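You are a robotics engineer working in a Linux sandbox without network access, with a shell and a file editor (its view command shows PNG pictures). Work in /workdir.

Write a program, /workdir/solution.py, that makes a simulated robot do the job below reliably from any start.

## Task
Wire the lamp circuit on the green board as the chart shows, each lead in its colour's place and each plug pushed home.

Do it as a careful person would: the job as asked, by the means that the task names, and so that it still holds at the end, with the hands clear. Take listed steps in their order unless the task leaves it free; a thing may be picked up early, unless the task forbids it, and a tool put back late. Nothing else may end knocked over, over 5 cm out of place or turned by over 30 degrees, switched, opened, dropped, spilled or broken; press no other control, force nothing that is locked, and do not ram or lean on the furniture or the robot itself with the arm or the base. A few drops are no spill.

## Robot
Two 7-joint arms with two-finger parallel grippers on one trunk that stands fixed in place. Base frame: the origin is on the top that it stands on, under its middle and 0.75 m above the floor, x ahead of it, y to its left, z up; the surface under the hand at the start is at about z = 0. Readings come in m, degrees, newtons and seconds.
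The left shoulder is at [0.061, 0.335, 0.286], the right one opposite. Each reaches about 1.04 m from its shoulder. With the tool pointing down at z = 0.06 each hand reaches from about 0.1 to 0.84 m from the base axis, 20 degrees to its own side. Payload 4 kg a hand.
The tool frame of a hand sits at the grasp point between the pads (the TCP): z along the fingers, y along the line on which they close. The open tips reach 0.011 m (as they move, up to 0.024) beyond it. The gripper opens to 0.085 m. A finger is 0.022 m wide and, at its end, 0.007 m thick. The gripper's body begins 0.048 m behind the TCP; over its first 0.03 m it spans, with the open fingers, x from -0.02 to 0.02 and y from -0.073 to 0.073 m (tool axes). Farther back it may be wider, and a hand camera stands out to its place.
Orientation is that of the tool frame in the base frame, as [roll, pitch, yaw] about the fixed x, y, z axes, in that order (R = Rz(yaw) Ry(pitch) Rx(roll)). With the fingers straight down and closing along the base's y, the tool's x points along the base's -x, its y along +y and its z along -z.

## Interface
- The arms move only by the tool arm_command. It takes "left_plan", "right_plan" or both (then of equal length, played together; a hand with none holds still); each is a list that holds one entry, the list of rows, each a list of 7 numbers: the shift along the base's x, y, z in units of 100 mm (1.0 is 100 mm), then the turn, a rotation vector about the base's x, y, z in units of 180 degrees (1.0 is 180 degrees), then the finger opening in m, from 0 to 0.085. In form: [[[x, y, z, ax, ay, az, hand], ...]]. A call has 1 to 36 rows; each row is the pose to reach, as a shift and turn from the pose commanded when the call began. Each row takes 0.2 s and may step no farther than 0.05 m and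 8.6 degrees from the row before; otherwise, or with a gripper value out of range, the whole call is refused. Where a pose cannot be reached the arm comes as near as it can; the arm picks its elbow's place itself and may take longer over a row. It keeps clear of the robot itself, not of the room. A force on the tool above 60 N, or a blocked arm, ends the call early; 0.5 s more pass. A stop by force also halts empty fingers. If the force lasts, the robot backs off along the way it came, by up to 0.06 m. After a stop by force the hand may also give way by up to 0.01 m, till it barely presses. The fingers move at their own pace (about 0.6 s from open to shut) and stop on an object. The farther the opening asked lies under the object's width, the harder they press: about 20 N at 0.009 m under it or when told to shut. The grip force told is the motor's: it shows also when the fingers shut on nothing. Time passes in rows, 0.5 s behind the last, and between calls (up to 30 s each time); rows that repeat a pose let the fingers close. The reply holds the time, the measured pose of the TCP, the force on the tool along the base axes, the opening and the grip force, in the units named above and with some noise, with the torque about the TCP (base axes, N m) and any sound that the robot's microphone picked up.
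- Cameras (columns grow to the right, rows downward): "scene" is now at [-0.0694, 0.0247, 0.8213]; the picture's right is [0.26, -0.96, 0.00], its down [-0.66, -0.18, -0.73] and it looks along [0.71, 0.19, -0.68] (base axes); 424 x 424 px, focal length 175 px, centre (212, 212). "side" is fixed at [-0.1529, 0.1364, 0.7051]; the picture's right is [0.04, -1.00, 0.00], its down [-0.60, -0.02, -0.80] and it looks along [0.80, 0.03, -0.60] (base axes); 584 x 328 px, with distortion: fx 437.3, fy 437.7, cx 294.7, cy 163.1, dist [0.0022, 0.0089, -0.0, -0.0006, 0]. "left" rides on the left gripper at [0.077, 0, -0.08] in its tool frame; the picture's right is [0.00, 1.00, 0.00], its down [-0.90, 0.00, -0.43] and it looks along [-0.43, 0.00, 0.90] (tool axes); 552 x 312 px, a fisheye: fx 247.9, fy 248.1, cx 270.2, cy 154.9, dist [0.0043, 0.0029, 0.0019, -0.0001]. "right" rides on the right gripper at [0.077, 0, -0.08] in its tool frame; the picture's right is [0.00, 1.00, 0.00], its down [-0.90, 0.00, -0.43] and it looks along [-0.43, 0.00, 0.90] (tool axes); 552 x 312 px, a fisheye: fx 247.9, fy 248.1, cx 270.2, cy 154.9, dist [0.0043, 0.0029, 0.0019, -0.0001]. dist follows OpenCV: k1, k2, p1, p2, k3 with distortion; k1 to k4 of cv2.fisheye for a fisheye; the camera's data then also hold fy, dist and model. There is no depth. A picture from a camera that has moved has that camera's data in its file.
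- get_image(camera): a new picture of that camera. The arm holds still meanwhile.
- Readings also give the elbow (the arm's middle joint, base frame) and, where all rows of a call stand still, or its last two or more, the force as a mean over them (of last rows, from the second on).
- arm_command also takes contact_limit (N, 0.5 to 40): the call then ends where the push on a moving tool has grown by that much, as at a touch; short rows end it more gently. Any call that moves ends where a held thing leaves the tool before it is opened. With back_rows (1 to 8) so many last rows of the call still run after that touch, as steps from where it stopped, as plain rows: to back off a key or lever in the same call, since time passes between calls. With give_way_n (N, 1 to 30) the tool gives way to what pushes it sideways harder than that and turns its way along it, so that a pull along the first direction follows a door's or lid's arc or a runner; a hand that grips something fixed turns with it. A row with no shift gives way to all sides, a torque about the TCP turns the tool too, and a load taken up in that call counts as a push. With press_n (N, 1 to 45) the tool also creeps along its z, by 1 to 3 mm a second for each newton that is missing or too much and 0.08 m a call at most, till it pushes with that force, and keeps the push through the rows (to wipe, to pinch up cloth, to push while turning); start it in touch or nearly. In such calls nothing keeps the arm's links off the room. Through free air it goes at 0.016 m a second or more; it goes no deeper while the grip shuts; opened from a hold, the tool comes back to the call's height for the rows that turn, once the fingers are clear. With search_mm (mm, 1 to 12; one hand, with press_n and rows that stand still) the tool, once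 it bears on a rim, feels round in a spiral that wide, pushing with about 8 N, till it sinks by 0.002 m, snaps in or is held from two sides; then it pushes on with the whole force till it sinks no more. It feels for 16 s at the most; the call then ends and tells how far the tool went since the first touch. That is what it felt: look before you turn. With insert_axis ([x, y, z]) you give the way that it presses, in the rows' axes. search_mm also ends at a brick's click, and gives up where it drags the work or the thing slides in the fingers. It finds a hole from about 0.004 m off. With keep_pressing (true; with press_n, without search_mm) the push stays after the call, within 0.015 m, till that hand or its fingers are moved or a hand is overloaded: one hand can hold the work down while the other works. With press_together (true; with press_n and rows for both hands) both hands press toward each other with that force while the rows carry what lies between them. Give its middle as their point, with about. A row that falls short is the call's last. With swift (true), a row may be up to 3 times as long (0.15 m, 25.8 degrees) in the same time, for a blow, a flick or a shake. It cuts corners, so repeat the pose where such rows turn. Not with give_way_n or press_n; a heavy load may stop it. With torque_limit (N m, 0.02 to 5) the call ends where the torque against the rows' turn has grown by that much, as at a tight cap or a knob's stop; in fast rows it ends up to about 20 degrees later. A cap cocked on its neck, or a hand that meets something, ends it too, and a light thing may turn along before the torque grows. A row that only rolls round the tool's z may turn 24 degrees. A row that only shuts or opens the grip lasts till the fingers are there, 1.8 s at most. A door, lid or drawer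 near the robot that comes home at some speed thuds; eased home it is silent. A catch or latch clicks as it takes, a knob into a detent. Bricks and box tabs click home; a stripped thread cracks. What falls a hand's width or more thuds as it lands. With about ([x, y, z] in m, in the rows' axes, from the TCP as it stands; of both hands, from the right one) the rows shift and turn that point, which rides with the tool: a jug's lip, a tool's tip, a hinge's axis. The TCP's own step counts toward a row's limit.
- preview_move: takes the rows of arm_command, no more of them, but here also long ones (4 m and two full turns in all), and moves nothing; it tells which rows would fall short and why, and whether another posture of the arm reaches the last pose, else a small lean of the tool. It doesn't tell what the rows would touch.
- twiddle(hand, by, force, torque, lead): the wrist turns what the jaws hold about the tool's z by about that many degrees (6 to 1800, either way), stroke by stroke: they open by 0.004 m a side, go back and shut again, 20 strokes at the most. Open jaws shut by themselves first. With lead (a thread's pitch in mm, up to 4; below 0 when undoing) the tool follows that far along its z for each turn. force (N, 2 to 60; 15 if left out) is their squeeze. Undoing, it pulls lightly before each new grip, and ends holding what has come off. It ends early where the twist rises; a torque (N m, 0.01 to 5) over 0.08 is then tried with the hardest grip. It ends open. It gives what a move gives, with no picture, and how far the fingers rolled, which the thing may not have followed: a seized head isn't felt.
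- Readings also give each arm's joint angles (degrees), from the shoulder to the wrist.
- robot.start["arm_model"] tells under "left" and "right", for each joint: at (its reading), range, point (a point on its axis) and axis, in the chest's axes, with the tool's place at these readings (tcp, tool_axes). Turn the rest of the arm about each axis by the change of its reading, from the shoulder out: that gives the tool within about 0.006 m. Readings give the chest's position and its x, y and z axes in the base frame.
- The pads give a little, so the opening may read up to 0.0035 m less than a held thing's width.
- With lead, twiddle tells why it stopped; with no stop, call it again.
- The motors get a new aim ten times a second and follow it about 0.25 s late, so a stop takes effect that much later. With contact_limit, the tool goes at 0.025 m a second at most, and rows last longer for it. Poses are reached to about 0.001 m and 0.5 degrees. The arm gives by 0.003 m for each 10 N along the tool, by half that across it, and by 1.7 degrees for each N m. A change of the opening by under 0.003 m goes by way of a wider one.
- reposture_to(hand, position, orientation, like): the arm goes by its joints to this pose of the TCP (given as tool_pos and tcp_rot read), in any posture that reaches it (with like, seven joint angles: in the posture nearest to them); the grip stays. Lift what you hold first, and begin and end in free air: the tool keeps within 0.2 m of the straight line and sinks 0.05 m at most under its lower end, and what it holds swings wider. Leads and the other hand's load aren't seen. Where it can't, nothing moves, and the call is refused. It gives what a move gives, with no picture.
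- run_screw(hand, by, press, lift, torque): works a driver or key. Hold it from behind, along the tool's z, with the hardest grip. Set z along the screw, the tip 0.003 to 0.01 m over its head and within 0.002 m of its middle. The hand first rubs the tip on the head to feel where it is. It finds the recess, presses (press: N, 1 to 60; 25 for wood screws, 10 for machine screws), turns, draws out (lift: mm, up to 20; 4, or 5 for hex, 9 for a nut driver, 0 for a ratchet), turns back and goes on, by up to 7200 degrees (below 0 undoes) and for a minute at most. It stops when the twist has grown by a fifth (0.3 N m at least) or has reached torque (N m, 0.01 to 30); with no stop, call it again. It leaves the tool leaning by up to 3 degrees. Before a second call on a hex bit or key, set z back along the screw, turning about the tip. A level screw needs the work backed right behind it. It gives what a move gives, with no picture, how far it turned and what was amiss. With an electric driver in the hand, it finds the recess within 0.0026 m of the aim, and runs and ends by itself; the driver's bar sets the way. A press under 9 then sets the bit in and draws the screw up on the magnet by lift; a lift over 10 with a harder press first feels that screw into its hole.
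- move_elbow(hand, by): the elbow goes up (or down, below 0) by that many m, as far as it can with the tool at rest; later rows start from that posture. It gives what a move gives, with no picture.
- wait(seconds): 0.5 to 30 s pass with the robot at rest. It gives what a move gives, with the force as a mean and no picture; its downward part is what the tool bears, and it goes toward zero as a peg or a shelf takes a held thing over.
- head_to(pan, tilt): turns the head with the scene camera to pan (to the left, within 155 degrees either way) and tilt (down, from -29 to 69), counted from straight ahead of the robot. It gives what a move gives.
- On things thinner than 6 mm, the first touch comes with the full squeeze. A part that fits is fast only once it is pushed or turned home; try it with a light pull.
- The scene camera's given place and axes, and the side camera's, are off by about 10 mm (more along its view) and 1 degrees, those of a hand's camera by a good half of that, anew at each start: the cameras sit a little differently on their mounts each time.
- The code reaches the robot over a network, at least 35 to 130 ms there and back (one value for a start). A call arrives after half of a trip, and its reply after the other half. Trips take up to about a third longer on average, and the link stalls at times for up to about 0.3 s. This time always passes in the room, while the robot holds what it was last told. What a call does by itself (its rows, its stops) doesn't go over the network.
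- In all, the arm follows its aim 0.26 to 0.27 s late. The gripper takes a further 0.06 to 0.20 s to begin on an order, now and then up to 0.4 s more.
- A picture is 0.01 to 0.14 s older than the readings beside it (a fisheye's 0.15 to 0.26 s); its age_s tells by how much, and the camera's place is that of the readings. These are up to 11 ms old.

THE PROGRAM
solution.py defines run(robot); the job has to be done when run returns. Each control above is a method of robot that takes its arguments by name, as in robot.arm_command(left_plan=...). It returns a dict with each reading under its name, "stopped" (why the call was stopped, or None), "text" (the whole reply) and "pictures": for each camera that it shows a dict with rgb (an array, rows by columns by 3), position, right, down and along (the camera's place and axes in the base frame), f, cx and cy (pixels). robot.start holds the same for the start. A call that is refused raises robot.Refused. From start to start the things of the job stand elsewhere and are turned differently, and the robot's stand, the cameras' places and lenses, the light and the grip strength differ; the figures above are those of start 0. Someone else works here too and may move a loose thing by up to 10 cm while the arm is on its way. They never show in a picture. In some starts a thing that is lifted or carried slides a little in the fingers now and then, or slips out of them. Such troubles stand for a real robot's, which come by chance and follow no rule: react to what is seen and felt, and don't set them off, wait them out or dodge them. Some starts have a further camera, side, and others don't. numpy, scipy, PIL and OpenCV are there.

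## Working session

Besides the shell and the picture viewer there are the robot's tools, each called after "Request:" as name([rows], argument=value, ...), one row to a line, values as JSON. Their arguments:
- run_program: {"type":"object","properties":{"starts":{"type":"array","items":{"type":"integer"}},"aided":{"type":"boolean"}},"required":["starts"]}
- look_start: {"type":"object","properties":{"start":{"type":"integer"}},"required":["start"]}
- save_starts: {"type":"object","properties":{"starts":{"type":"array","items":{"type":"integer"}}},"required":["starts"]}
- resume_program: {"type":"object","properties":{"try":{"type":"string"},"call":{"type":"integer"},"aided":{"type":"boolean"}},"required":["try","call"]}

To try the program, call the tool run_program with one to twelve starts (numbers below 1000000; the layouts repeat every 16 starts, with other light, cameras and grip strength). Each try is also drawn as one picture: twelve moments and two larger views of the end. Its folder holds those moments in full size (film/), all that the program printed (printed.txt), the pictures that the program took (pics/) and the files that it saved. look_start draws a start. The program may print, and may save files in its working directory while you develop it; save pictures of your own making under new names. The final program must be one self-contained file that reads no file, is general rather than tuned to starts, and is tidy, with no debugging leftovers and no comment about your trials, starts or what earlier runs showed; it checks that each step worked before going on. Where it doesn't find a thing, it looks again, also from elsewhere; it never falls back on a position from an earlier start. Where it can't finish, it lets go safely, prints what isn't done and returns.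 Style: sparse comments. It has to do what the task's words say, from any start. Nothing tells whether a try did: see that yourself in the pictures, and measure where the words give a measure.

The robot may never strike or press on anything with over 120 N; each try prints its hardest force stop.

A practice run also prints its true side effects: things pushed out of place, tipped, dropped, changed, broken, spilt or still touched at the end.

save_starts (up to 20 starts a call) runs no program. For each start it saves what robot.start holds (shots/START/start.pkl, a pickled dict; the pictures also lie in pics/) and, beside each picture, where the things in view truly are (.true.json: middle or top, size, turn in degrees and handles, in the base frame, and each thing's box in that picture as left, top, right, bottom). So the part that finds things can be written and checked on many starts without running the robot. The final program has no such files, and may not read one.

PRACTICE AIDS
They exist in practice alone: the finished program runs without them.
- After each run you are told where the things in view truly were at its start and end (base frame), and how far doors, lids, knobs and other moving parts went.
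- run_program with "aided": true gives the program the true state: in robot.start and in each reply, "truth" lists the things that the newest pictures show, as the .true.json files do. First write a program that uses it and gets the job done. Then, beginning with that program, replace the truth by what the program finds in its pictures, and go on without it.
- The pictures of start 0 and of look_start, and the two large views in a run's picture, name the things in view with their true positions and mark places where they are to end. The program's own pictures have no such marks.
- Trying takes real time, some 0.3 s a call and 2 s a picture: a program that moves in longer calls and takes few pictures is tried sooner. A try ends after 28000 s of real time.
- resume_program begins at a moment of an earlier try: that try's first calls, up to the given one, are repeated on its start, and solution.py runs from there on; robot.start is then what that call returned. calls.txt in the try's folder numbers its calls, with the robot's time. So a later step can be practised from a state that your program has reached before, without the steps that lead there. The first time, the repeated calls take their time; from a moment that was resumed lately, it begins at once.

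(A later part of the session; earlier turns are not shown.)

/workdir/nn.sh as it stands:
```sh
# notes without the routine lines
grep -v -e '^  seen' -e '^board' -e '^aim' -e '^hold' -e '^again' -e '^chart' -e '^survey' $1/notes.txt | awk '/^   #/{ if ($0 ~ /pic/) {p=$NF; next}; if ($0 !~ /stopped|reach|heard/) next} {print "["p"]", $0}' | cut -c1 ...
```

```bash
cd /workdir && cat src/d_hand.py; cat src/expr.py src/hlog.py src/exp12.py src/exp7.py mk.sh mkres.py nb.sh
```

```text
# ---------------------------------------------------------------- the arm

FLIP = np.diag([1.0, -1.0, -1.0])
UPPER_ARM, FOREARM, WRIST_TO_TCP = 0.4208, 0.3143, 0.3095
FINGER_CORNER = np.array([-0.011, 0.0, 0.0244])


class Trouble(Exception):
    """A step did not work."""


def attitude(turn, tilt, roll=0.0):
    """Tool axes with the camera towards azimuth turn, and the fingers tilted that way from straight down."""
    return Rot.from_euler("ZYX", [turn, -tilt, roll], degrees=True).as_matrix() @ FLIP


def angles_of(axes):
    return Rot.from_matrix(axes @ FLIP).as_euler("ZYX", degrees=True) * [1, -1, 1]


def working_turn(turn):
    """The same azimuth within the range that the left wrist turns through."""
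    return wrap(turn + 20.0) - 20.0


@cache
def gripper_points(opening):
    """Points all over the fingers, the linkage and the housings, in the tool frame."""
    half = opening / 2
    xs, ys, zs = np.transpose([
        (0.047, 0.047, -0.33), (0.047, 0.047, -0.16), (0.038, 0.038, -0.105), (0.02, 0.068, -0.072),
        (0.02, half + 0.039, -0.048), (0.014, half + 0.026, -0.032), (0.014, half + 0.0145, -0.02),
        (0.013, half + 0.0135, -0.008), (0.011, half + 0.0135, 0.004), (0.011, half + 0.0135, 0.016),
        (0.011, half + 0.0075, 0.0244)])
    points = [(x, y, z) for x in (-0.056, 0.065, 0.099) for y in (-0.02, 0, 0.02) for z in (-0.084, -0.123)]
    for z in np.union1d(zs, np.arange(-0.13, 0.02, 0.007)):
        x, y = np.interp(z, zs, xs), np.interp(z, zs, ys)
        points += product((-x, 0, x), (-y, -half, half, y) if z > -0.02 else np.linspace(-y, y, 15), [z])
    return np.array(points)


class Hand:
    def __init__(self, robot, side):
        self.robot, self.side, self.reply = robot, side, robot.start
        self.opening = float(np.clip(self.read("grip_width"), 0, 0.085))
        self.shoulder = np.array(robot.start["chest position"]) + robot.start["arm_model"][side]["point"][1]
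        self.turn = 180.0
        self.offset = np.zeros(3)
        self.mount, self.seats = np.zeros(6), []
        self.aim = self.read("tool_pos")
        self.heard = ""
        self.ridge = None

    def read(self, name):
        return np.array(self.reply[f"{self.side}_{name}"], float)

    @property
    def tool(self):
        axes = Rot.from_euler("xyz", self.read("tcp_rot"), degrees=True).as_matrix()
        return Frame(self.read("tool_pos") + self.offset, axes)

    @property
    def angles(self):
        turn, tilt, roll = angles_of(self.tool.R)
        return np.array([self.turn + wrap(turn - self.turn), tilt, roll])

    @property
    def force(self):
        return self.read("mean force" if f"{self.side}_mean force" in self.reply else "wrist_force")

    @property
    def camera_at(self):
        """The camera's given place in the tool frame, from the first looks, which are taken from all round."""
        return np.mean(self.seats[:4], axis=0)

    def highest_elbow(self, wrist):
        span = wrist - self.shoulder
        length = np.linalg.norm(span)
        along = min(UPPER_ARM, (length ** 2 + UPPER_ARM ** 2 - FOREARM ** 2) / (2 * length))
        upward = unit(UP - span * span[2] / length ** 2)
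        return self.shoulder + along * unit(span) + np.sqrt(UPPER_ARM ** 2 - along ** 2) * upward

    def reaches(self, place, angles):
        """Whether the arm takes this pose with its elbow up and its wrist clear of its limits."""
        fingers = attitude(*angles)[:, 2]
        wrist = place - WRIST_TO_TCP * fingers
        if not 0.3 < np.linalg.norm(wrist - self.shoulder) < 0.72:
            return False
        bend = np.degrees(np.arccos(unit(wrist - self.highest_elbow(wrist)) @ fingers))
        return bend < 111 and abs(angles[0] - azimuth(wrist - self.shoulder)) < 160

    def mind_elbow(self):
        """Raise the elbow where the upper arm would otherwise sink onto the chart's ridge."""
        now, best = (np.linalg.norm(np.linspace(self.shoulder, elbow, 22)[:, None] - self.ridge, axis=2).min()
                     for elbow in (self.read("elbow"), self.highest_elbow(self.tool.out([0, 0, -WRIST_TO_TCP]))))
        note("elbow", now, best)
        if now < min(0.12, best - 0.006):
            self.took(self.robot.move_elbow(hand=self.side, by=0.07))

    def look(self):
        view = View(self.robot.get_image(camera=self.side)["pictures"][self.side], self.mount)
        as_read = Frame(self.read("tool_pos"), self.tool.R)
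        self.seats.append(as_read.into(view.given.o))
        # The camera's given place tells the hand's place more truly than the TCP reading does.
        self.offset = view.given.o - as_read.out(self.camera_at)
        return view

    def took(self, reply):
        self.reply = reply
        self.heard += str(reply.get("heard", ""))
        self.turn += wrap(angles_of(self.tool.R)[0] - self.turn)

    def play(self, poses, **options):
        """Run poses as rows; tells whether they ran to their end."""
        axes = self.tool.R
        for i in range(0, len(poses), 24):
            part = poses[i:i + 24]
            rows = [[*map(float, (pose.o - self.offset - self.aim) * 10),
                     *map(float, Rot.from_matrix(pose.R @ axes.T).as_rotvec() / np.pi), self.opening] for pose in part]
            self.took(self.robot.arm_command(**{f"{self.side}_plan": [rows]}, **options))
            self.aim, axes = part[-1].o - self.offset, part[-1].R
            off = self.read("tool_pos") - self.aim
            if self.reply["stopped"] or any("out of reach" in key for key in self.reply) or np.linalg.norm(off) > 0.02:
                self.aim = self.read("tool_pos")
                return False
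        if np.linalg.norm(self.force) < 2:
            self.aim = self.aim + 0.3 * off
        return True

    def go(self, *stops, opening=None, pace=1.0, **options):
        """Move through stops, each a place and (turn, tilt); tells whether the last one was reached."""
        if opening is not None:
            self.opening = float(opening)
        stops = [(self.aim + self.offset, self.angles), *stops]
        path = np.array([np.r_[place, angles, 0.0][:6] for place, angles in stops])
        steps = np.diff(path, axis=0)
        effort = np.maximum(np.linalg.norm(steps[:, :3], axis=1) / 0.04, np.linalg.norm(steps[:, 3:], axis=1) / 6.5)
        marks = np.r_[0, np.cumsum(effort / pace + 1e-9)]
        count = int(np.ceil(marks[-1])) + 2
        speed = np.minimum(np.minimum(np.arange(1, count + 1), np.arange(count, 0, -1)), 3.0)
        times = np.r_[np.cumsum(speed) / speed.sum(), 1, 1] * marks[-1]
        track = np.column_stack([np.interp(times, marks, column) for column in path.T])
        poses = [Frame(row[:3], attitude(*row[3:])) for row in track]
        self.play(poses, **options)
        askew = np.degrees(Rot.from_matrix(self.tool.R @ poses[-1].R.T).magnitude())
        there = np.linalg.norm(self.tool.o - poses[-1].o) < 0.005 and askew < 2.5
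        if there and self.ridge is not None:
            self.mind_elbow()
        return there

    def must_go(self, *stops, **options):
        if not self.go(*stops, **options):
            raise Trouble(self.reply["stopped"] or "the hand fell short of its pose")

    def slide_to(self, place, step=0.01, **options):
        start, axes = self.aim + self.offset, self.tool.R
        count = max(2, int(np.ceil(np.linalg.norm(place - start) / step)))
        parts = np.r_[np.arange(1, count + 1) / count, 1, 1]
        return self.play([Frame(start + part * (place - start), axes) for part in parts], **options)

    def grip(self, opening):
        self.opening = float(opening)
        self.play([Frame(self.aim + self.offset, self.tool.R)] * 4)
        return float(self.read("grip_width"))

    def shut_on(self, width):
        """Meet a thing of about this width softly, then squeeze; gives the width between the fingers."""
        self.grip(width - 0.0013)
        return self.grip(0.0)

    def straighten(self):
        """In free air with the fingers down: bring the elbow back up and the wrist back to its usual side."""
        joints = self.read("joint angles")
        if abs(joints[2]) < 35 and abs(joints[4]) < 45 and joints[5] > 0:
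            return
        swing = azimuth(self.tool.o - self.shoulder)
        like = [-swing, 35.0, 0.0, 70.0, 0.0, 75.0, float(np.clip(swing - self.angles[0], -170, 170))]
        try:
            self.took(self.robot.reposture_to(hand=self.side, position=self.read("tool_pos").tolist(),
                                              orientation=self.read("tcp_rot").tolist(), like=like))
        except self.robot.Refused:
            return
        self.aim = self.read("tool_pos")




def prepare(job):
    h=job.hand; h.mount=np.array([-0.003513378406976864, 0.0017815993555360512, -0.0036644865688490263, 0.0033654024222259595, -0.014834455528023488, 0.0013979835386938692]); h.seats=[np.array(s) for s in [[0.07773036955754575, 0.0004827645676644141, -0.08046400802109958], [0.07674490627663327, -0.000496673243211282, -0.08032622657812485], [0.0767013225193335, -0.0002289773095034552, -0.08046032993455178], [0.07630262713106473, -1.5092892045634665e-05, -0.0804537684953434]]]; h.turn=working_turn(angles_of(h.tool.R)[0])
    job.board=Frame(*[[0.43999974367766204, 0.3911574259982033, 0.032], [[0.7388672976637765, -0.6738509601113798, 0.0], [0.6738509601113798, 0.7388672976637765, 0.0], [0.0, 0.0, 1.0]]]); job.chart=Frame(*[[0.2411715479695663, 0.5548580546559738, 0.14585039765612562], [[0.7300350783252676, -0.33676421600417017, 0.5946752451832149], [0.6834095382471341, 0.3591885118161619, -0.6355588218348712], [0.000432952028484413, 0.8703869689961973, 0.49236809071481624]]])
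    h.ridge=job.chart.out([(x, 0.14, 0) for x in np.linspace(-CHART_HALF, CHART_HALF, 22)])
    held=None
    if held:
        job.held=Plug(*held); h.opening=0.0; job.side=h.turn
    job.filled=set(['A', 'B', 'C']); job.home=set(['A', 'B', 'C']); job.snapped=set(job.home); job.wiring={'-': 'blue', 'A': 'red', 'B': 'yellow', 'C': 'yellow', 'D': 'blue', '+': 'red'}; job.room=0.3843264478949264
    h.look()
    if held: job.lay_pose=grasp_pose(Plug.pointing(job.board.out([0.1,-0.2,PLUG_R-BOARD_TOP]),job.board.R[:,0]),50)
    try:
        pass
    except Trouble as t:
        print("Trying again", t); job.put_down()
Job.prepare=prepare
_Hand=Hand.__init__
def _h(s,robot,side):
    robot.start=dict(robot.start); robot.start.setdefault("arm_model",{'left': {'at': [41.1, 14.27, 68.93, 102.04, -14.09, 73.29, -148.66], 'range': [[-175.0, 175.0], [-126.0, 126.0], [-175.0, 175.0], [2.0, 145.0], [-175.0, 175.0], [-117.0, 117.0], [-175.0, 175.0]], 'point': [[0.06, 0.33, -0.1283], [0.0635, 0.3341, 0.0], [0.1068, 0.3048, 0.2039], [0.1487, 0.2651, 0.4063], [0.3221, 0.3633, 0.3447], [0.4088, 0.4159, 0.3141], [0.409, 0.4152, 0.1466]], 'axis': [[0.0, 0.0, -1.0], [0.6574, 0.7535, 0.0], [0.1857, -0.1621, 0.9691], [-0.4451, 0.8654, 0.23], [0.818, 0.4975, -0.2888], [-0.5204, 0.8539, -0.0031], [0.0005, -0.0033, -1.0]], 'slides': [False, False, False, False, False, False, False], 'tcp': [0.409, 0.4147, 0.0046], 'tool_axes': [[-1.0, -0.0003, -0.0005], [-0.0003, 1.0, -0.0033], [0.0005, -0.0033, -1.0]]}, 'right': {'at': [48.07, 24.75, -0.97, 80.9, 0.42, 74.35, 130.95], 'range': [[-175.0, 175.0], [-126.0, 126.0], [-175.0, 175.0], [2.0, 145.0], [-175.0, 175.0], [-117.0, 117.0], [-175.0, 175.0]], 'point': [[0.06, -0.33, -0.1283], [0.064, -0.3336, 0.0], [0.1276, -0.2723, 0.1911], [0.1817, -0.2026, 0.3822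], [0.3084, -0.0468, 0.326], [0.3751, 0.0303, 0.2974], [0.375, 0.0305, 0.13]], 'axis': [[0.0, 0.0, 1.0], [-0.7439, 0.6683, 0.0], [-0.2798, -0.3115, -0.9081], [-0.754, 0.6568, 0.0071], [-0.631, -0.7274, 0.2697], [-0.7553, 0.6553, 0.0], [0.0, 0.0, 1.0]], 'slides': [False, False, False, False, False, False, False], 'tcp': [0.375, 0.0305, -0.0121], 'tool_axes': [[-1.0, -0.0001, 0.0], [-0.0001, 1.0, 0.0], [0.0, 0.0, -1.0]]}}); _Hand(s,robot,side)
Hand.__init__=_h

_hoist=Job.hoist
def hoist(self,colour):
    hand=self.hand; real=hand.play
    def play(poses,**o):
        for i in range(0,len(poses),4):
            ok=real(poses[i:i+4],**o)
            self.robot.get_image(camera='scene'); self.robot.get_image(camera='right')
            T={}
            for e in LOG[-2:]:
                T.update({tuple(t['centre']):t.get('tilt') for t in e[2].get('truth',[]) if t['name']==colour+' plug'})
            note('HO',self.board.into(hand.tool.o).round(3),[(self.board.into(np.array(c)).round(3),t) for c,t in T.items()])
            if not ok: return False
        return True
    hand.play=play
    try: return _hoist(self,colour)
    finally: hand.play=real
Job.hoist=hoist

# practice harness: the fingers open over the board for some of the plugs
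import random
COUNT=[0]; _enter=Job.enter
def enter(self,colour,name):
    rnd=random.Random(int(abs(self.hand.mount[0])*1e7)); which=rnd.sample(range(7),2)
    COUNT[0]+=1
    if COUNT[0]-1 in which:
        rnd=random.Random(int(abs(self.hand.mount[1])*1e7)+COUNT[0]); hand=self.hand
        off=rnd.uniform(0.002,0.015)*heading(rnd.uniform(0,360))+rnd.uniform(0,0.03)*UP
        note('== drop',name,off)
        hand.slide_to(hand.tool.o+off); hand.grip(0.03); hand.grip(0.0)
    return _enter(self,colour,name)
Job.enter=enter

# lets the plug slip at a random point of each first carry
import random
DROPPED=set(); _carry=Job.carry
def carry(self,colour,name):
    key=(colour,len(self.open_sockets(colour)))
    if key in DROPPED: return _carry(self,colour,name)
    DROPPED.add(key)
    hand=self.hand; real=hand.play
    rnd=random.Random(int(abs(self.board.o[0])*1e4)+len(DROPPED))
    def play(poses,**o):
        hand.play=real
        f=rnd.uniform(0.1,1.0); k=int(f*len(poses)); note('== drop at',f)
        if not real(poses[:k],**o): return False
        hand.opening=0.02; real([poses[k-1]]*2); hand.opening=0.0
        return real(poses[k:],**o)
    hand.play=play
    try: return _carry(self,colour,name)
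    finally: hand.play=real
Job.carry=carry
cd /workdir; cat src/a_head.py src/b_vision.py src/c_plug.py src/d_hand.py src/e_job.py src/dev.py $1 > solution.py; python3 -c "import solution"
# build a resume harness: python3 mkres.py runs/X picindex 'python statements on job'
import sys,pickle,numpy as np,re
d,pic,code=sys.argv[1],int(sys.argv[2]),sys.argv[3]
n,cam,r,sn=pickle.load(open(d+'/log.pkl','rb'))[pic]
L=lambda x: None if x is None else [np.asarray(a).tolist() for a in x]
open('src/expr.py','w').write(f'''

def prepare(job):
    h=job.hand; h.mount=np.array({sn['mount'].tolist()}); h.seats=[np.array(s) for s in {sn.get('seats',[])}]; h.turn=working_turn(angles_of(h.tool.R)[0])
    job.board=Frame(*{L(sn['board'])}); job.chart=Frame(*{L(sn['chart'])})
    h.ridge=job.chart.out([(x, 0.14, 0) for x in np.linspace(-CHART_HALF, CHART_HALF, 22)])
    held={L(sn['held'])}
    if held:
        job.held=Plug(*held); h.opening=0.0; job.side=h.turn
    job.filled=set({sorted(sn['filled'])}); job.home=set({sorted(sn['home'])}); job.snapped=set(job.home); job.wiring={sn['wiring']}; job.room={float(sn['room'])}
    h.look()
    if held: job.lay_pose=grasp_pose(Plug.pointing(job.board.out([0.1,-0.2,PLUG_R-BOARD_TOP]),job.board.R[:,0]),50)
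    try:
        {code}
    except Trouble as t:
        print("Trying again", t); job.put_down()
Job.prepare=prepare
_Hand=Hand.__init__
def _h(s,robot,side):
    robot.start=dict(robot.start); robot.start.setdefault("arm_model",{pickle.load(open('shots/100/start.pkl','rb'))['arm_model']!r}); _Hand(s,robot,side)
Hand.__init__=_h
''')
print('call',n)
# only the events
sh nn.sh $1 ${2:-200} | grep -v -e elbow -e '] across' -e 'close look' -e '] front' -e '] spot'
```

```bash
cd /workdir && python3 mkres.py runs/043_start240 49 "pass" && sh mk.sh "src/expr.py src/hlog.py" && echo built
```

```text
call 161
built
```

Request:
resume_program(try="043_start240", call=161, aided=true)

```text
start 240: the program ran to its end; ended at 663 s after 192 calls; force stops 0; side effects: none; picture: runs/050_start240/film.png
truly, at the start (base frame, m): red lead middle [0.683, 0.278, 0.003]; red plug middle [0.545, 0.118, 0.006], turned -76.0 degrees; red plug middle [0.822, 0.439, 0.006], turned -79.0 degrees; yellow lead middle [0.533, 0.177, 0.003]; yellow plug middle [0.396, 0.015, 0.006], turned -100.0 degrees; yellow plug middle [0.67, 0.339, 0.006], turned -106.0 degrees; blue lead middle [0.541, 0.29, 0.003]; blue plug middle [0.402, 0.13, 0.006], turned -126.0 degrees; blue plug middle [0.68, 0.45, 0.006], turned -64.0 degrees; slide switch middle [0.412, 0.403, 0.044], slid to 0.0 (shut 0.0, open 0.014); wiring chart middle [0.237, 0.558, 0.133], turned 43.0 degrees; circuit board middle [0.44, 0.39, 0.033], turned 42.0 degrees
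truly, at the end (base frame, m): red lead middle [0.442, 0.334, 0.065]; red plug middle [0.455, 0.322, 0.045], turned -141.0 degrees; red plug middle [0.349, 0.29, 0.045], turned -52.0 degrees; yellow lead middle [0.539, 0.439, 0.12]; yellow plug middle [0.499, 0.363, 0.045], turned 176.0 degrees; yellow plug middle [0.532, 0.406, 0.045], turned -149.0 degrees; blue lead middle [0.485, 0.362, 0.08]; blue plug middle [0.384, 0.252, 0.045], turned -95.0 degrees; blue plug middle [0.574, 0.445, 0.045], turned 105.0 degrees; slide switch middle [0.413, 0.403, 0.044], slid to 0.0 (shut 0.0, open 0.014); circuit board middle [0.44, 0.39, 0.033], turned 42.0 degrees
truly, parts that move: slide switch slides from 0 (shut) to 14 (open) mm: 0 at the start, 0 to 0 on the way, 0 at the end
All six plugs are home.
```

```bash
cd /workdir && sh nb.sh runs/050_start240 220 | head -120
```

```text
[1] == relay red A 
[1] unplug A [ 0.18   -0.2    -0.0256] 
[2] stands A 0.61 0.82 [ 0.  -0.   0.9] [([0.455, 0.322, 0.045], 0), ([0.475, 0.363, 0.039], 90)]
[2]    #11 360.0 arm_ l {'contact_limit': 14} [0.4532, 0.3044, 0.0911] [-95 -40   0] F [0.06, 0.08, -0.55] w 0.0128 24.3 q [ 30  42  -1 108  43  59  32] e 0.6007  {'heard': 'pop'}
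[5] HO [-0.046 -0.095  0.12 ] [(array([-0.036, -0.087,  0.097]), 12), (array([ 0.007, -0.044,  0.007]), 90)] 
[7] HO [-0.041 -0.141  0.164] [(array([-0.039, -0.141,  0.137]), 38), (array([ 0.007, -0.045,  0.007]), 91)] 
[9] HO [-0.034 -0.186  0.3  ] [(array([-0.034, -0.186,  0.273]), 41), (array([ 0.011, -0.056,  0.009]), 77)] 
[11] HO [-0.032 -0.219  0.411] [(array([-0.031, -0.22 ,  0.384]), 41), (array([ 0.009, -0.152,  0.053]), 34)] 
[13] HO [-0.03 -0.22  0.41] [(array([-0.031, -0.22 ,  0.383]), 41), (array([ 0.011, -0.162,  0.051]), 35), (array([ 0.01 , -0.163,  0.051]), 35)] 
[13] hoisted True [ 0.4 -0.2 -0.9] 
[14] lane -0.13 
[16] HO [-0.146 -0.203  0.407] [(array([-0.147, -0.204,  0.381]), 41), (array([-0.074, -0.165,  0.05 ]), 42), (array([-0.075, -0.165,  0.049]), 42)] 
[18] HO [-0.305 -0.182  0.401] [(array([-0.306, -0.182,  0.375]), 44), (array([-0.229, -0.145,  0.041]), 42), (array([-0.23 , -0.144,  0.041]), 42)] 
[20] HO [-0.263 -0.167  0.275] [(array([-0.263, -0.168,  0.249]), 46), (array([-0.264, -0.129, -0.026]), 90)] 
[22] HO [-0.128 -0.154  0.192] [(array([-0.129, -0.154,  0.165]), 47), (array([-0.259, -0.126, -0.025]), 90)] 
[24] HO [ 0.018 -0.14   0.127] [(array([ 0.018, -0.14 ,  0.101]), 47), (array([-0.241, -0.123, -0.024]), 85)] 
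[26] HO [ 0.13  -0.13   0.088] [(array([ 0.129, -0.131,  0.062]), 47), (array([-0.157, -0.113, -0.019]), 64), (array([-0.156, -0.113, -0.019]), 64)] 
[28] HO [ 0.13  -0.131  0.089] [(array([ 0.129, -0.131,  0.063]), 47), (array([-0.155, -0.113, -0.019]), 64)] 
[31]    #57 439.0 arm_ l {'contact_limit': 3.5} [0.4537, 0.3038, 0.0789] [-95 -40   0] F [0.1, -0.5, 0.2] w 0.0128 24.4 q [ 34  43   6 108  40  55  34] e 0.5899 stopped in row 7 (left hand): the force on the tool changed
[31] poke [ 0.25 -0.85 -0.31] [ 0.1 -0.5  0.2] 
[31]    #58 440.2 arm_ l {'contact_limit': 3.5} [0.4535, 0.3039, 0.0789] [-95 -40   0] F [-1.1, -0.4, 0.8] w 0.0128 24.6 q [ 34  43   6 108  40  55  34] e 0.5899 stopped in row 3 (left hand): the force on the tool change
[31] poke [-0.03 -0.74 -0.31] [-1.1 -0.4  0.8] 
[32]    #62 445.0 arm_ l {'contact_limit': 3.5} [0.4524, 0.3064, 0.0788] [-95 -40   0] F [0.2, 0.2, 1.3] w 0.0128 24.5 q [ 34  43   6 109  40  55  34] e 0.5922 stopped in row 7 (left hand): the force on the tool changed 
[32] poke [-0.21  0.48 -0.55] [0.2 0.2 1.3] 
[32]    #63 446.5 arm_ l {'contact_limit': 3.5} [0.4524, 0.3064, 0.0788] [-95 -40   0] F [0.4, 0.5, 1.0] w 0.0128 24.3 q [ 34  43   6 109  40  55  34] e 0.5922 stopped in row 4 (left hand): the force on the tool changed 
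[32] poke [-0.21  0.48 -0.55] [0.4 0.5 1. ] 
[33]    #67 451.4 arm_ l {'contact_limit': 3.5} [0.4545, 0.3057, 0.0789] [-95 -40   0] F [0.6, 0.3, 1.4] w 0.0128 24.9 q [ 34  43   6 108  40  55  34] e 0.5918 stopped in row 7 (left hand): the force on the tool changed 
[33] poke [ 0.49 -0.22 -0.27] [0.6 0.3 1.4] 
[33]    #68 452.6 arm_ l {'contact_limit': 3.5} [0.4545, 0.3056, 0.0789] [-95 -40   0] F [0.2, 0.5, 1.2] w 0.0128 24.9 q [ 34  43   6 108  40  55  34] e 0.5918 stopped in row 3 (left hand): the force on the tool changed 
[33] poke [ 0.49 -0.32 -0.27] [0.2 0.5 1.2] 
[34] poke [ 0.16  1.13 -3.13] [-0.27  0.26  1.5 ] 
[34]    #73 461.1 arm_ l {'contact_limit': 15} [0.4539, 0.3073, 0.0688] [-95 -41   0] F [-0.4, 0.5, 0.0] w 0.0128 24.6 q [ 34  45   6 108  41  54  33] e 0.5864 stopped in row 13 (left hand): the force on the tool changed
[34] pressed [-0.4  0.5  0. ]  
[34]    #75 463.6 arm_ l {'contact_limit': 2.5} [0.4537, 0.3073, 0.069] [-95 -40   0] F [1.0, 0.0, -3.7] w 0.0128 24.3 q [ 34  44   6 109  41  54  33] e 0.5885 stopped in row 3 (left hand): the force on the tool changed 
[34] pin is in True 
[34] == push A 
[35] stands A 0.51 1.0 [-0.   0.   5.7] [([0.455, 0.323, 0.049], 0), ([0.407, 0.207, 0.013], 63)]
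[35] neck width 0.0061 
[35]    #84 479.1 arm_ l {'contact_limit': 20} [0.4544, 0.3143, 0.0907] [-95 -42   0] F [-1.1, -0.7, 0.7] w 0.0061 28.2 q [ 34  43   6 108  42  57  34] e 0.5963 stopped in row 12 (left hand): the force on the tool change
[35] pressed [-1.1 -0.7  0.7] snap 
[35] corner 0.0334 
[36] stands A 0.66 0.95 [0.  0.1 1.7] [([0.455, 0.322, 0.045], 0), ([0.407, 0.207, 0.013], 63)]
[37] == take red [-0.152 -0.113 -0.026] to + 
[39] measured 0.99 1.0 [0.4068 0.2083 0.0148] 25.3399 [([0.455, 0.322, 0.045], 0), ([0.407, 0.207, 0.013], 63)]
[39] grasp (4.0, array([0.4072, 0.2137, 0.0393]), (-51.12081615407263, 14.660082976345176), 0.03) False 
[44] poke [-0.58  0.18 -3.01] [-0.83  0.03  1.65] 
[44]    #112 525.4 arm_ l {'contact_limit': 15} [0.3467, 0.2705, 0.064] [-95 -48   0] F [0.7, 1.4, 1.3] w 0.0127 24.3 q [ 63  48  23 118  25  50  30] e 0.561 stopped in row 16 (left hand): the force on the tool changed b
[44] pressed [0.7 1.4 1.3] snap 
[45] stands + 0.83 1.0 [-0.3  0.   1.3] [([0.455, 0.322, 0.045], 0), ([0.349, 0.291, 0.045], 0)]
[46] == take blue [-0.207 -0.166 -0.026] to - 
[48] measured 1.0 0.85 [0.4021 0.1308 0.0064] -0.1892 [([0.402, 0.13, 0.006], 90), ([0.68, 0.45, 0.006], 90)]
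[48] grasp (0.0, array([0.4145, 0.1453, 0.0249]), (-130.5179572636378, 50.0), 0.03) False 
[53] poke [ 0.1   0.17 -3.05] [ 0.79 -0.61  2.31] 
[53]    #140 573.6 arm_ l {'contact_limit': 15} [0.3821, 0.234, 0.0638] [-95 -40   0] F [0.7, -0.1, 0.6] w 0.0129 24.7 q [ 64  47  30 112  15  49  44] e 0.5669 stopped in row 14 (left hand): the force on the tool changed
[53] pressed [ 0.7 -0.1  0.6] snap 
[54] stands - 0.84 0.65 [0.2 0.  0.4] [([0.384, 0.252, 0.045], 0), ([0.668, 0.43, 0.006], 90)]
[55] == take blue [ 0.198 -0.124 -0.026] to D 
[57] measured 1.0 0.87 [0.6682 0.4297 0.0068] -0.2855 [([0.384, 0.252, 0.045], 0), ([0.668, 0.43, 0.006], 90)]
[57] grasp (0.3, array([0.6561, 0.4149, 0.0249]), (50.760452850289425, 50.0), 0.023) False 
[62]    #168 622.1 arm_ l {'contact_limit': 3.5} [0.5789, 0.4277, 0.0793] [-75 -40   0] F [0.5, -0.5, 0.8] w 0.0129 25.0 q [26 58 33 78 11 64 65] e 0.5046 stopped in row 7 (left hand): the force on the tool changed by as
[62] poke [ 0.39  0.36 -0.01] [ 0.5 -0.5  0.8] 
[62]    #169 623.5 arm_ l {'contact_limit': 3.5} [0.578, 0.4276, 0.0783] [-75 -40   0] F [-2.2, 0.8, -0.1] w 0.0129 25.1 q [27 58 33 78 11 63 65] e 0.5016 stopped in row 4 (left hand): the force on the tool changed by as
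[62] poke [-0.52  0.43 -0.95] [-2.2  0.8 -0.1] 
[62] poke [ 0.33 -0.21 -2.  ] [-1.76  0.28  2.57] 
[62]    #171 629.3 arm_ l {'contact_limit': 15} [0.5788, 0.4276, 0.0662] [-75 -40   0] F [-4.24, -1.23, 15.85] w 0.0129 25.4 q [26 60 33 78 11 63 64] e 0.4905  {'heard': 'snap'}
[62] pressed [-4.24 -1.23 15.85] snap 
[63] stands D 0.88 0.8 [-0.   0.   0.9] [([0.384, 0.252, 0.045], 0), ([0.574, 0.445, 0.045], 1)]
[64] stands C 0.0 0.0 [ 0.  0. 14.] [([0.499, 0.363, 0.045], 0), ([0.532, 0.406, 0.045], 0)]
[64] stands D 0.01 0.15 [ 0.1 -0.   1.1] [([0.384, 0.252, 0.045], 0), ([0.574, 0.445, 0.045], 1)]
[64] stands - 0.82 0.78 [-0.2  0.   0.1] [([0.384, 0.252, 0.045], 0), ([0.574, 0.445, 0.045], 1)]
[64] stands B 0.71 0.96 [ 0.2 -0.   0.2] [([0.499, 0.363, 0.045], 0), ([0.532, 0.406, 0.045], 0)]
[64] stands A 0.52 1.0 [-0.1  0.   1.5] [([0.455, 0.322, 0.045], 0), ([0.349, 0.29, 0.045], 0)]
[64] stands + 0.5 1.0 [0.1 0.  2. ] [([0.455, 0.322, 0.045], 0), ([0.349, 0.29, 0.045], 0)]
[65] stands + 0.55 1.0 [-0.  -0.   1.2] [([0.455, 0.322, 0.045], 0), ([0.349, 0.29, 0.045], 0)]
[65] stands C 0.84 1.0 [-0.2 -0.   1.2] [([0.499, 0.363, 0.045], 0), ([0.532, 0.406, 0.045], 0)]
[65] stands A 0.51 0.82 [-0.1 -0.2  1.1] [([0.455, 0.322, 0.045], 0), ([0.349, 0.29, 0.045], 0)]
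[65] stands D 0.83 0.8 [-0.1 -0.   0.5] [([0.384, 0.252, 0.045], 0), ([0.574, 0.445, 0.045], 1)]
[66] stands A 0.53 0.87 [0.1 0.  1.8] [([0.455, 0.322, 0.045], 0), ([0.349, 0.29, 0.045], 0)]
[67] stands A 0.51 0.82 [0.1 0.  1.3] [([0.455, 0.322, 0.045], 0), ([0.349, 0.29, 0.045], 0)]
[68] stands A 0.55 0.97 [0.1 0.  1.2] [([0.455, 0.322, 0.045], 0), ([0.349, 0.29, 0.045], 0)]
[68] !! All six plugs are home.
```

View /workdir/runs/050_start240/film.png

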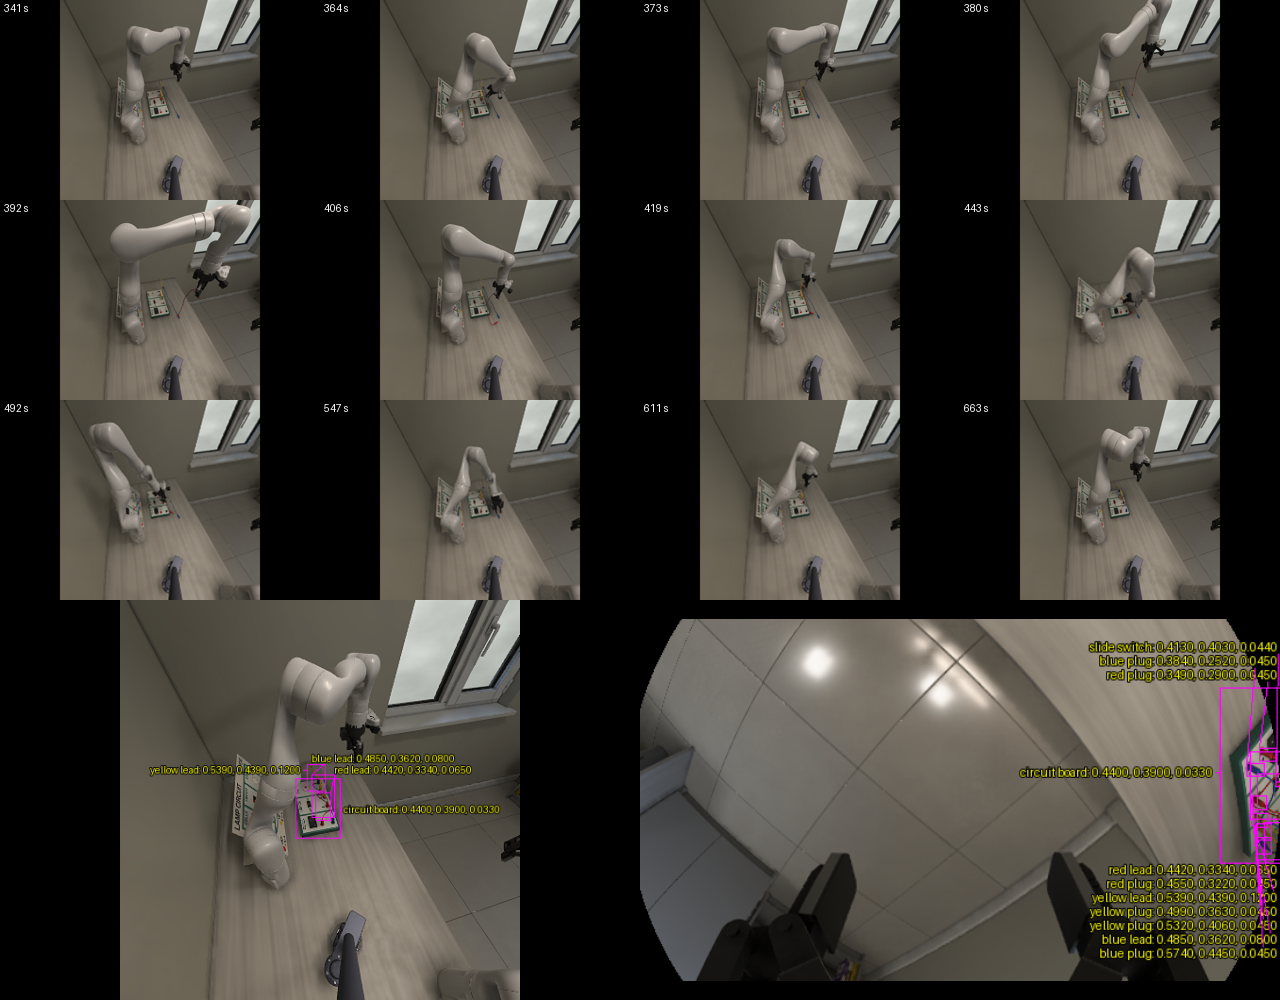

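```bash
cd /workdir && sh mk.sh "src/exp12.py" && echo built
```

```text
built
```

Request:
run_program(starts=[240,241,242,244,245,246,247,248], aided=true)

```text
start 240: the program ran to its end; ended at 635 s after 315 calls; force stops 0; side effects: none; picture: runs/051_start240/film.png
truly, at the start (base frame, m): red lead middle [0.683, 0.278, 0.003]; red plug middle [0.545, 0.118, 0.006], turned -76.0 degrees; red plug middle [0.822, 0.439, 0.006], turned -79.0 degrees; yellow lead middle [0.533, 0.177, 0.003]; yellow plug middle [0.396, 0.015, 0.006], turned -100.0 degrees; yellow plug middle [0.67, 0.339, 0.006], turned -106.0 degrees; blue lead middle [0.541, 0.29, 0.003]; blue plug middle [0.402, 0.13, 0.006], turned -126.0 degrees; blue plug middle [0.68, 0.45, 0.006], turned -64.0 degrees; slide switch middle [0.412, 0.403, 0.044], slid to 0.0 (shut 0.0, open 0.014); wiring chart middle [0.237, 0.558, 0.133], turned 43.0 degrees; circuit board middle [0.44, 0.39, 0.033], turned 42.0 degrees
truly, at the end (base frame, m): red lead middle [0.352, 0.275, 0.068]; red plug middle [0.349, 0.29, 0.046], turned -116.0 degrees; red plug middle [0.455, 0.322, 0.045], turned 87.0 degrees; yellow lead middle [0.501, 0.436, 0.134]; yellow plug middle [0.499, 0.363, 0.045], turned -94.0 degrees; yellow plug middle [0.532, 0.406, 0.045], turned 166.0 degrees; blue lead middle [0.49, 0.354, 0.096]; blue plug middle [0.384, 0.252, 0.045], turned 175.0 degrees; blue plug middle [0.574, 0.445, 0.046], turned 151.0 degrees; slide switch middle [0.413, 0.403, 0.044], slid to 0.0 (shut 0.0, open 0.014); circuit board middle [0.44, 0.39, 0.033], turned 42.0 degrees
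truly, parts that move: slide switch slides from 0 (shut) to 14 (open) mm: 0 at the start, 0 to 0 on the way, 0 at the end
Trying again: the blue plug slipped out.
Trying again: stopped in row 7 (left hand): the force on the tool changed by as much as was asked; the commanded pose now lies on the row's line, as far along as the tool got.
Trying again: the blue plug slipped out.
All six plugs are home.

start 241: the program ran to its end; ended at 665 s after 289 calls; force stops 0; side effects: none; picture: runs/051_start241/film.png
truly, at the start (base frame, m): red lead middle [0.638, 0.263, 0.003]; red plug middle [0.484, 0.118, 0.006], turned -82.0 degrees; red plug middle [0.793, 0.408, 0.006], turned -86.0 degrees; yellow lead middle [0.68, 0.37, 0.003]; yellow plug middle [0.529, 0.222, 0.006], turned -105.0 degrees; yellow plug middle [0.832, 0.518, 0.006], turned -111.0 degrees; blue lead middle [0.573, 0.376, 0.003]; blue plug middle [0.423, 0.226, 0.006], turned -130.0 degrees; blue plug middle [0.723, 0.526, 0.006], turned -68.0 degrees; wiring chart middle [0.267, 0.562, 0.133], turned 44.0 degrees; circuit board middle [0.478, 0.443, 0.033], turned 46.0 degrees
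truly, at the end (base frame, m): red lead middle [0.418, 0.422, 0.099]; red plug middle [0.393, 0.338, 0.045], turned -94.0 degrees; red plug middle [0.497, 0.377, 0.045], turned 85.0 degrees; yellow lead middle [0.604, 0.473, 0.052]; yellow plug middle [0.568, 0.465, 0.045], turned -142.0 degrees; yellow plug middle [0.539, 0.42, 0.045], turned -51.0 degrees; blue lead middle [0.518, 0.422, 0.07]; blue plug middle [0.431, 0.301, 0.045], turned -95.0 degrees; blue plug middle [0.608, 0.506, 0.045], turned 105.0 degrees; slide switch middle [0.45, 0.454, 0.044], slid to 0.0 (shut 0.0, open 0.014); circuit board middle [0.478, 0.443, 0.033], turned 46.0 degrees
truly, parts that move: slide switch slides from 0 (shut) to 14 (open) mm: 0 at the start, 0 to 0 on the way, 0 at the end
Trying again: the yellow plug slipped out.
Trying again: the blue plug slipped out.
All six plugs are home.

start 242: the program ran to its end; ended at 586 s after 291 calls; force stops 0; side effects: none; picture: runs/051_start242/film.png
truly, at the start (base frame, m): red lead middle [0.601, 0.23, 0.003]; red plug middle [0.417, 0.124, 0.006], turned -158.0 degrees; red plug middle [0.785, 0.336, 0.006], turned 179.0 degrees; yellow lead middle [0.629, 0.259, 0.004]; yellow plug middle [0.483, 0.111, 0.006], turned 156.0 degrees; yellow plug middle [0.772, 0.412, 0.006], turned -58.0 degrees; blue lead middle [0.595, 0.325, 0.003]; blue plug middle [0.432, 0.191, 0.006], turned -136.0 degrees; blue plug middle [0.759, 0.46, 0.006], turned -74.0 degrees; wiring chart middle [0.295, 0.61, 0.133], turned 42.0 degrees; slide switch middle [0.515, 0.484, 0.044], slid to 0.0 (shut 0.0, open 0.014); circuit board middle [0.542, 0.471, 0.033], turned 41.0 degrees
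truly, at the end (base frame, m): red lead middle [0.47, 0.443, 0.116]; red plug middle [0.448, 0.373, 0.045], turned -49.0 degrees; red plug middle [0.555, 0.402, 0.045], turned 84.0 degrees; yellow lead middle [0.662, 0.504, 0.103]; yellow plug middle [0.6, 0.442, 0.045], turned -93.0 degrees; yellow plug middle [0.634, 0.484, 0.045], turned -154.0 degrees; blue lead middle [0.595, 0.425, 0.077]; blue plug middle [0.482, 0.334, 0.045], turned -104.0 degrees; blue plug middle [0.677, 0.521, 0.045], turned 100.0 degrees; slide switch middle [0.515, 0.484, 0.044], slid to 0.0 (shut 0.0, open 0.014); circuit board middle [0.542, 0.471, 0.033], turned 41.0 degrees
truly, parts that move: slide switch slides from 0 (shut) to 14 (open) mm: 0 at the start, 0 to 0 on the way, 0 at the end
Trying again: the pin missed socket C.
Trying again: the pin missed socket -.
All six plugs are home.

start 244: the program ran to its end; ended at 606 s after 280 calls; force stops 0; side effects: none; picture: runs/051_start244/film.png
truly, at the start (base frame, m): red lead middle [0.573, 0.163, 0.003]; red plug middle [0.415, 0.022, 0.006], turned -83.0 degrees; red plug middle [0.731, 0.305, 0.006], turned -87.0 degrees; yellow lead middle [0.53, 0.261, 0.004]; yellow plug middle [0.35, 0.148, 0.006], turned 152.0 degrees; yellow plug middle [0.711, 0.37, 0.006], turned 126.0 degrees; blue lead middle [0.531, 0.258, 0.003]; blue plug middle [0.386, 0.104, 0.006], turned -150.0 degrees; blue plug middle [0.677, 0.412, 0.006], turned -66.0 degrees; wiring chart middle [0.329, 0.585, 0.133], turned 41.0 degrees; slide switch middle [0.459, 0.406, 0.044], slid to 0.0 (shut 0.0, open 0.014); circuit board middle [0.488, 0.396, 0.033], turned 48.0 degrees
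truly, at the end (base frame, m): red lead middle [0.493, 0.316, 0.06]; red plug middle [0.508, 0.33, 0.045], turned -95.0 degrees; red plug middle [0.405, 0.289, 0.045], turned -171.0 degrees; yellow lead middle [0.543, 0.458, 0.108]; yellow plug middle [0.549, 0.374, 0.045], turned -93.0 degrees; yellow plug middle [0.577, 0.42, 0.045], turned 126.0 degrees; blue lead middle [0.534, 0.374, 0.089]; blue plug middle [0.444, 0.253, 0.045], turned -96.0 degrees; blue plug middle [0.616, 0.462, 0.045], turned 111.0 degrees; slide switch middle [0.459, 0.406, 0.044], slid to 0.0 (shut 0.0, open 0.014); circuit board middle [0.488, 0.396, 0.033], turned 48.0 degrees
truly, parts that move: slide switch slides from 0 (shut) to 14 (open) mm: 0 at the start, 0 to 0 on the way, 0 at the end
Trying again: the red plug slipped out.
Trying again: the red plug slipped out.
All six plugs are home.

start 245: the program ran to its end; ended at 652 s after 286 calls; force stops 0; side effects: none; picture: runs/051_start245/film.png
truly, at the start (base frame, m): red lead middle [0.634, 0.231, 0.003]; red plug middle [0.475, 0.092, 0.006], turned -80.0 degrees; red plug middle [0.791, 0.372, 0.006], turned -79.0 degrees; yellow lead middle [0.563, 0.174, 0.004]; yellow plug middle [0.394, 0.047, 0.006], turned 158.0 degrees; yellow plug middle [0.741, 0.288, 0.006], turned -151.0 degrees; blue lead middle [0.533, 0.278, 0.003]; blue plug middle [0.376, 0.135, 0.006], turned -133.0 degrees; blue plug middle [0.69, 0.42, 0.006], turned -71.0 degrees; wiring chart middle [0.314, 0.586, 0.133], turned 50.0 degrees; slide switch middle [0.406, 0.39, 0.044], slid to 0.0 (shut 0.0, open 0.014); circuit board middle [0.435, 0.381, 0.033], turned 48.0 degrees
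truly, at the end (base frame, m): red lead middle [0.376, 0.357, 0.093]; red plug middle [0.354, 0.272, 0.045], turned -94.0 degrees; red plug middle [0.456, 0.315, 0.045], turned 84.0 degrees; yellow lead middle [0.53, 0.407, 0.062]; yellow plug middle [0.496, 0.359, 0.045], turned 86.0 degrees; yellow plug middle [0.524, 0.405, 0.045], turned 129.0 degrees; blue lead middle [0.46, 0.371, 0.084]; blue plug middle [0.393, 0.238, 0.045], turned -95.0 degrees; blue plug middle [0.562, 0.448, 0.045], turned 110.0 degrees; slide switch middle [0.406, 0.39, 0.044], slid to 0.0 (shut 0.0, open 0.014); circuit board middle [0.435, 0.381, 0.033], turned 48.0 degrees
truly, parts that move: slide switch slides from 0 (shut) to 14 (open) mm: 0 at the start, 0 to 0 on the way, 0 at the end
Trying again: the yellow plug slipped out.
Trying again: the yellow plug slipped out.
All six plugs are home.

start 246: the program ran to its end; ended at 618 s after 269 calls; force stops 0; side effects: none; picture: runs/051_start246/film.png
truly, at the start (base frame, m): red lead middle [0.663, 0.292, 0.003]; red plug middle [0.501, 0.155, 0.006], turned -85.0 degrees; red plug middle [0.826, 0.428, 0.006], turned -89.0 degrees; yellow lead middle [0.542, 0.215, 0.003]; yellow plug middle [0.389, 0.069, 0.006], turned -106.0 degrees; yellow plug middle [0.695, 0.362, 0.006], turned -112.0 degrees; blue lead middle [0.581, 0.294, 0.003]; blue plug middle [0.42, 0.156, 0.006], turned -134.0 degrees; blue plug middle [0.741, 0.433, 0.006], turned -72.0 degrees; slide switch middle [0.424, 0.39, 0.044], slid to 0.0 (shut 0.0, open 0.014); circuit board middle [0.451, 0.377, 0.033], turned 41.0 degrees; wiring chart middle [0.29, 0.612, 0.133], turned 56.0 degrees
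truly, at the end (base frame, m): red lead middle [0.413, 0.361, 0.078]; red plug middle [0.357, 0.279, 0.045], turned 175.0 degrees; red plug middle [0.464, 0.309, 0.045], turned 85.0 degrees; yellow lead middle [0.533, 0.387, 0.07]; yellow plug middle [0.509, 0.348, 0.045], turned -4.0 degrees; yellow plug middle [0.543, 0.391, 0.045], turned 175.0 degrees; blue lead middle [0.508, 0.323, 0.076]; blue plug middle [0.586, 0.428, 0.045], turned -80.0 degrees; blue plug middle [0.392, 0.239, 0.045], turned -70.0 degrees; slide switch middle [0.424, 0.39, 0.044], slid to 0.0 (shut 0.0, open 0.014); circuit board middle [0.451, 0.377, 0.033], turned 41.0 degrees
truly, parts that move: slide switch slides from 0 (shut) to 14 (open) mm: 0 at the start, 0 to 0 on the way, 0 at the end
Trying again: the yellow plug slipped out.
Trying again: the blue plug slipped out.
All six plugs are home.

start 247: the program ran to its end; ended at 541 s after 256 calls; force stops 0; side effects: none; picture: runs/051_start247/film.png
truly, at the start (base frame, m): red lead middle [0.704, 0.313, 0.003]; red plug middle [0.556, 0.162, 0.006], turned -79.0 degrees; red plug middle [0.852, 0.464, 0.006], turned -83.0 degrees; yellow lead middle [0.643, 0.32, 0.003]; yellow plug middle [0.494, 0.17, 0.006], turned -104.0 degrees; yellow plug middle [0.793, 0.471, 0.006], turned -110.0 degrees; blue lead middle [0.563, 0.292, 0.003]; blue plug middle [0.408, 0.147, 0.006], turned -132.0 degrees; blue plug middle [0.718, 0.436, 0.006], turned -70.0 degrees; wiring chart middle [0.253, 0.556, 0.133], turned 48.0 degrees; circuit board middle [0.537, 0.448, 0.033], turned 43.0 degrees
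truly, at the end (base frame, m): red lead middle [0.549, 0.392, 0.069]; red plug middle [0.553, 0.38, 0.045], turned -140.0 degrees; red plug middle [0.447, 0.347, 0.045], turned -51.0 degrees; yellow lead middle [0.584, 0.506, 0.068]; yellow plug middle [0.596, 0.421, 0.045], turned -151.0 degrees; yellow plug middle [0.628, 0.464, 0.045], turned 84.0 degrees; blue lead middle [0.581, 0.421, 0.089]; blue plug middle [0.482, 0.309, 0.045], turned -95.0 degrees; blue plug middle [0.67, 0.503, 0.045], turned 106.0 degrees; slide switch middle [0.509, 0.46, 0.044], slid to 0.0 (shut 0.0, open 0.014); circuit board middle [0.537, 0.448, 0.033], turned 43.0 degrees
truly, parts that move: slide switch slides from 0 (shut) to 14 (open) mm: 0 at the start, 0 to 0 on the way, 0 at the end
Trying again: the yellow plug slipped out.
Trying again: the red plug slipped out.
All six plugs are home.

start 248: the program ran to its end; ended at 577 s after 260 calls; force stops 0; side effects: none; picture: runs/051_start248/film.png
truly, at the start (base frame, m): red lead middle [0.728, 0.287, 0.003]; red plug middle [0.581, 0.134, 0.006], turned -79.0 degrees; red plug middle [0.875, 0.44, 0.006], turned -83.0 degrees; yellow lead middle [0.58, 0.321, 0.004]; yellow plug middle [0.388, 0.231, 0.006], turned -117.0 degrees; yellow plug middle [0.765, 0.421, 0.006], turned 130.0 degrees; blue lead middle [0.648, 0.413, 0.003]; blue plug middle [0.537, 0.236, 0.006], turned -70.0 degrees; blue plug middle [0.758, 0.591, 0.006], turned -62.0 degrees; wiring chart middle [0.293, 0.557, 0.133], turned 43.0 degrees; slide switch middle [0.505, 0.473, 0.044], slid to 0.0 (shut 0.0, open 0.014); circuit board middle [0.534, 0.465, 0.033], turned 51.0 degrees
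truly, at the end (base frame, m): red lead middle [0.553, 0.393, 0.06]; red plug middle [0.557, 0.398, 0.045], turned -141.0 degrees; red plug middle [0.459, 0.354, 0.048], turned -37.0 degrees; yellow lead middle [0.555, 0.507, 0.104]; yellow plug middle [0.595, 0.444, 0.045], turned -94.0 degrees; yellow plug middle [0.621, 0.492, 0.045], turned 118.0 degrees; blue lead middle [0.534, 0.453, 0.08]; blue plug middle [0.438, 0.295, 0.014], turned -27.0 degrees; blue plug middle [0.656, 0.536, 0.045], turned 109.0 degrees; slide switch middle [0.503, 0.471, 0.044], slid to 0.0 (shut 0.0, open 0.014); circuit board middle [0.533, 0.463, 0.033], turned 51.0 degrees
truly, parts that move: slide switch slides from 0 (shut) to 14 (open) mm: 0 at the start, 0 to 0 on the way, 0 at the end
Trying again: the red plug slipped out.
Trying again: the blue plug slipped out.
Trying again: the blue plug cannot be gripped where it lies.
Trying again: the blue plug cannot be gripped where it lies.
Stopped: the fingers do not open.
Not done: no plug is home in -.
```

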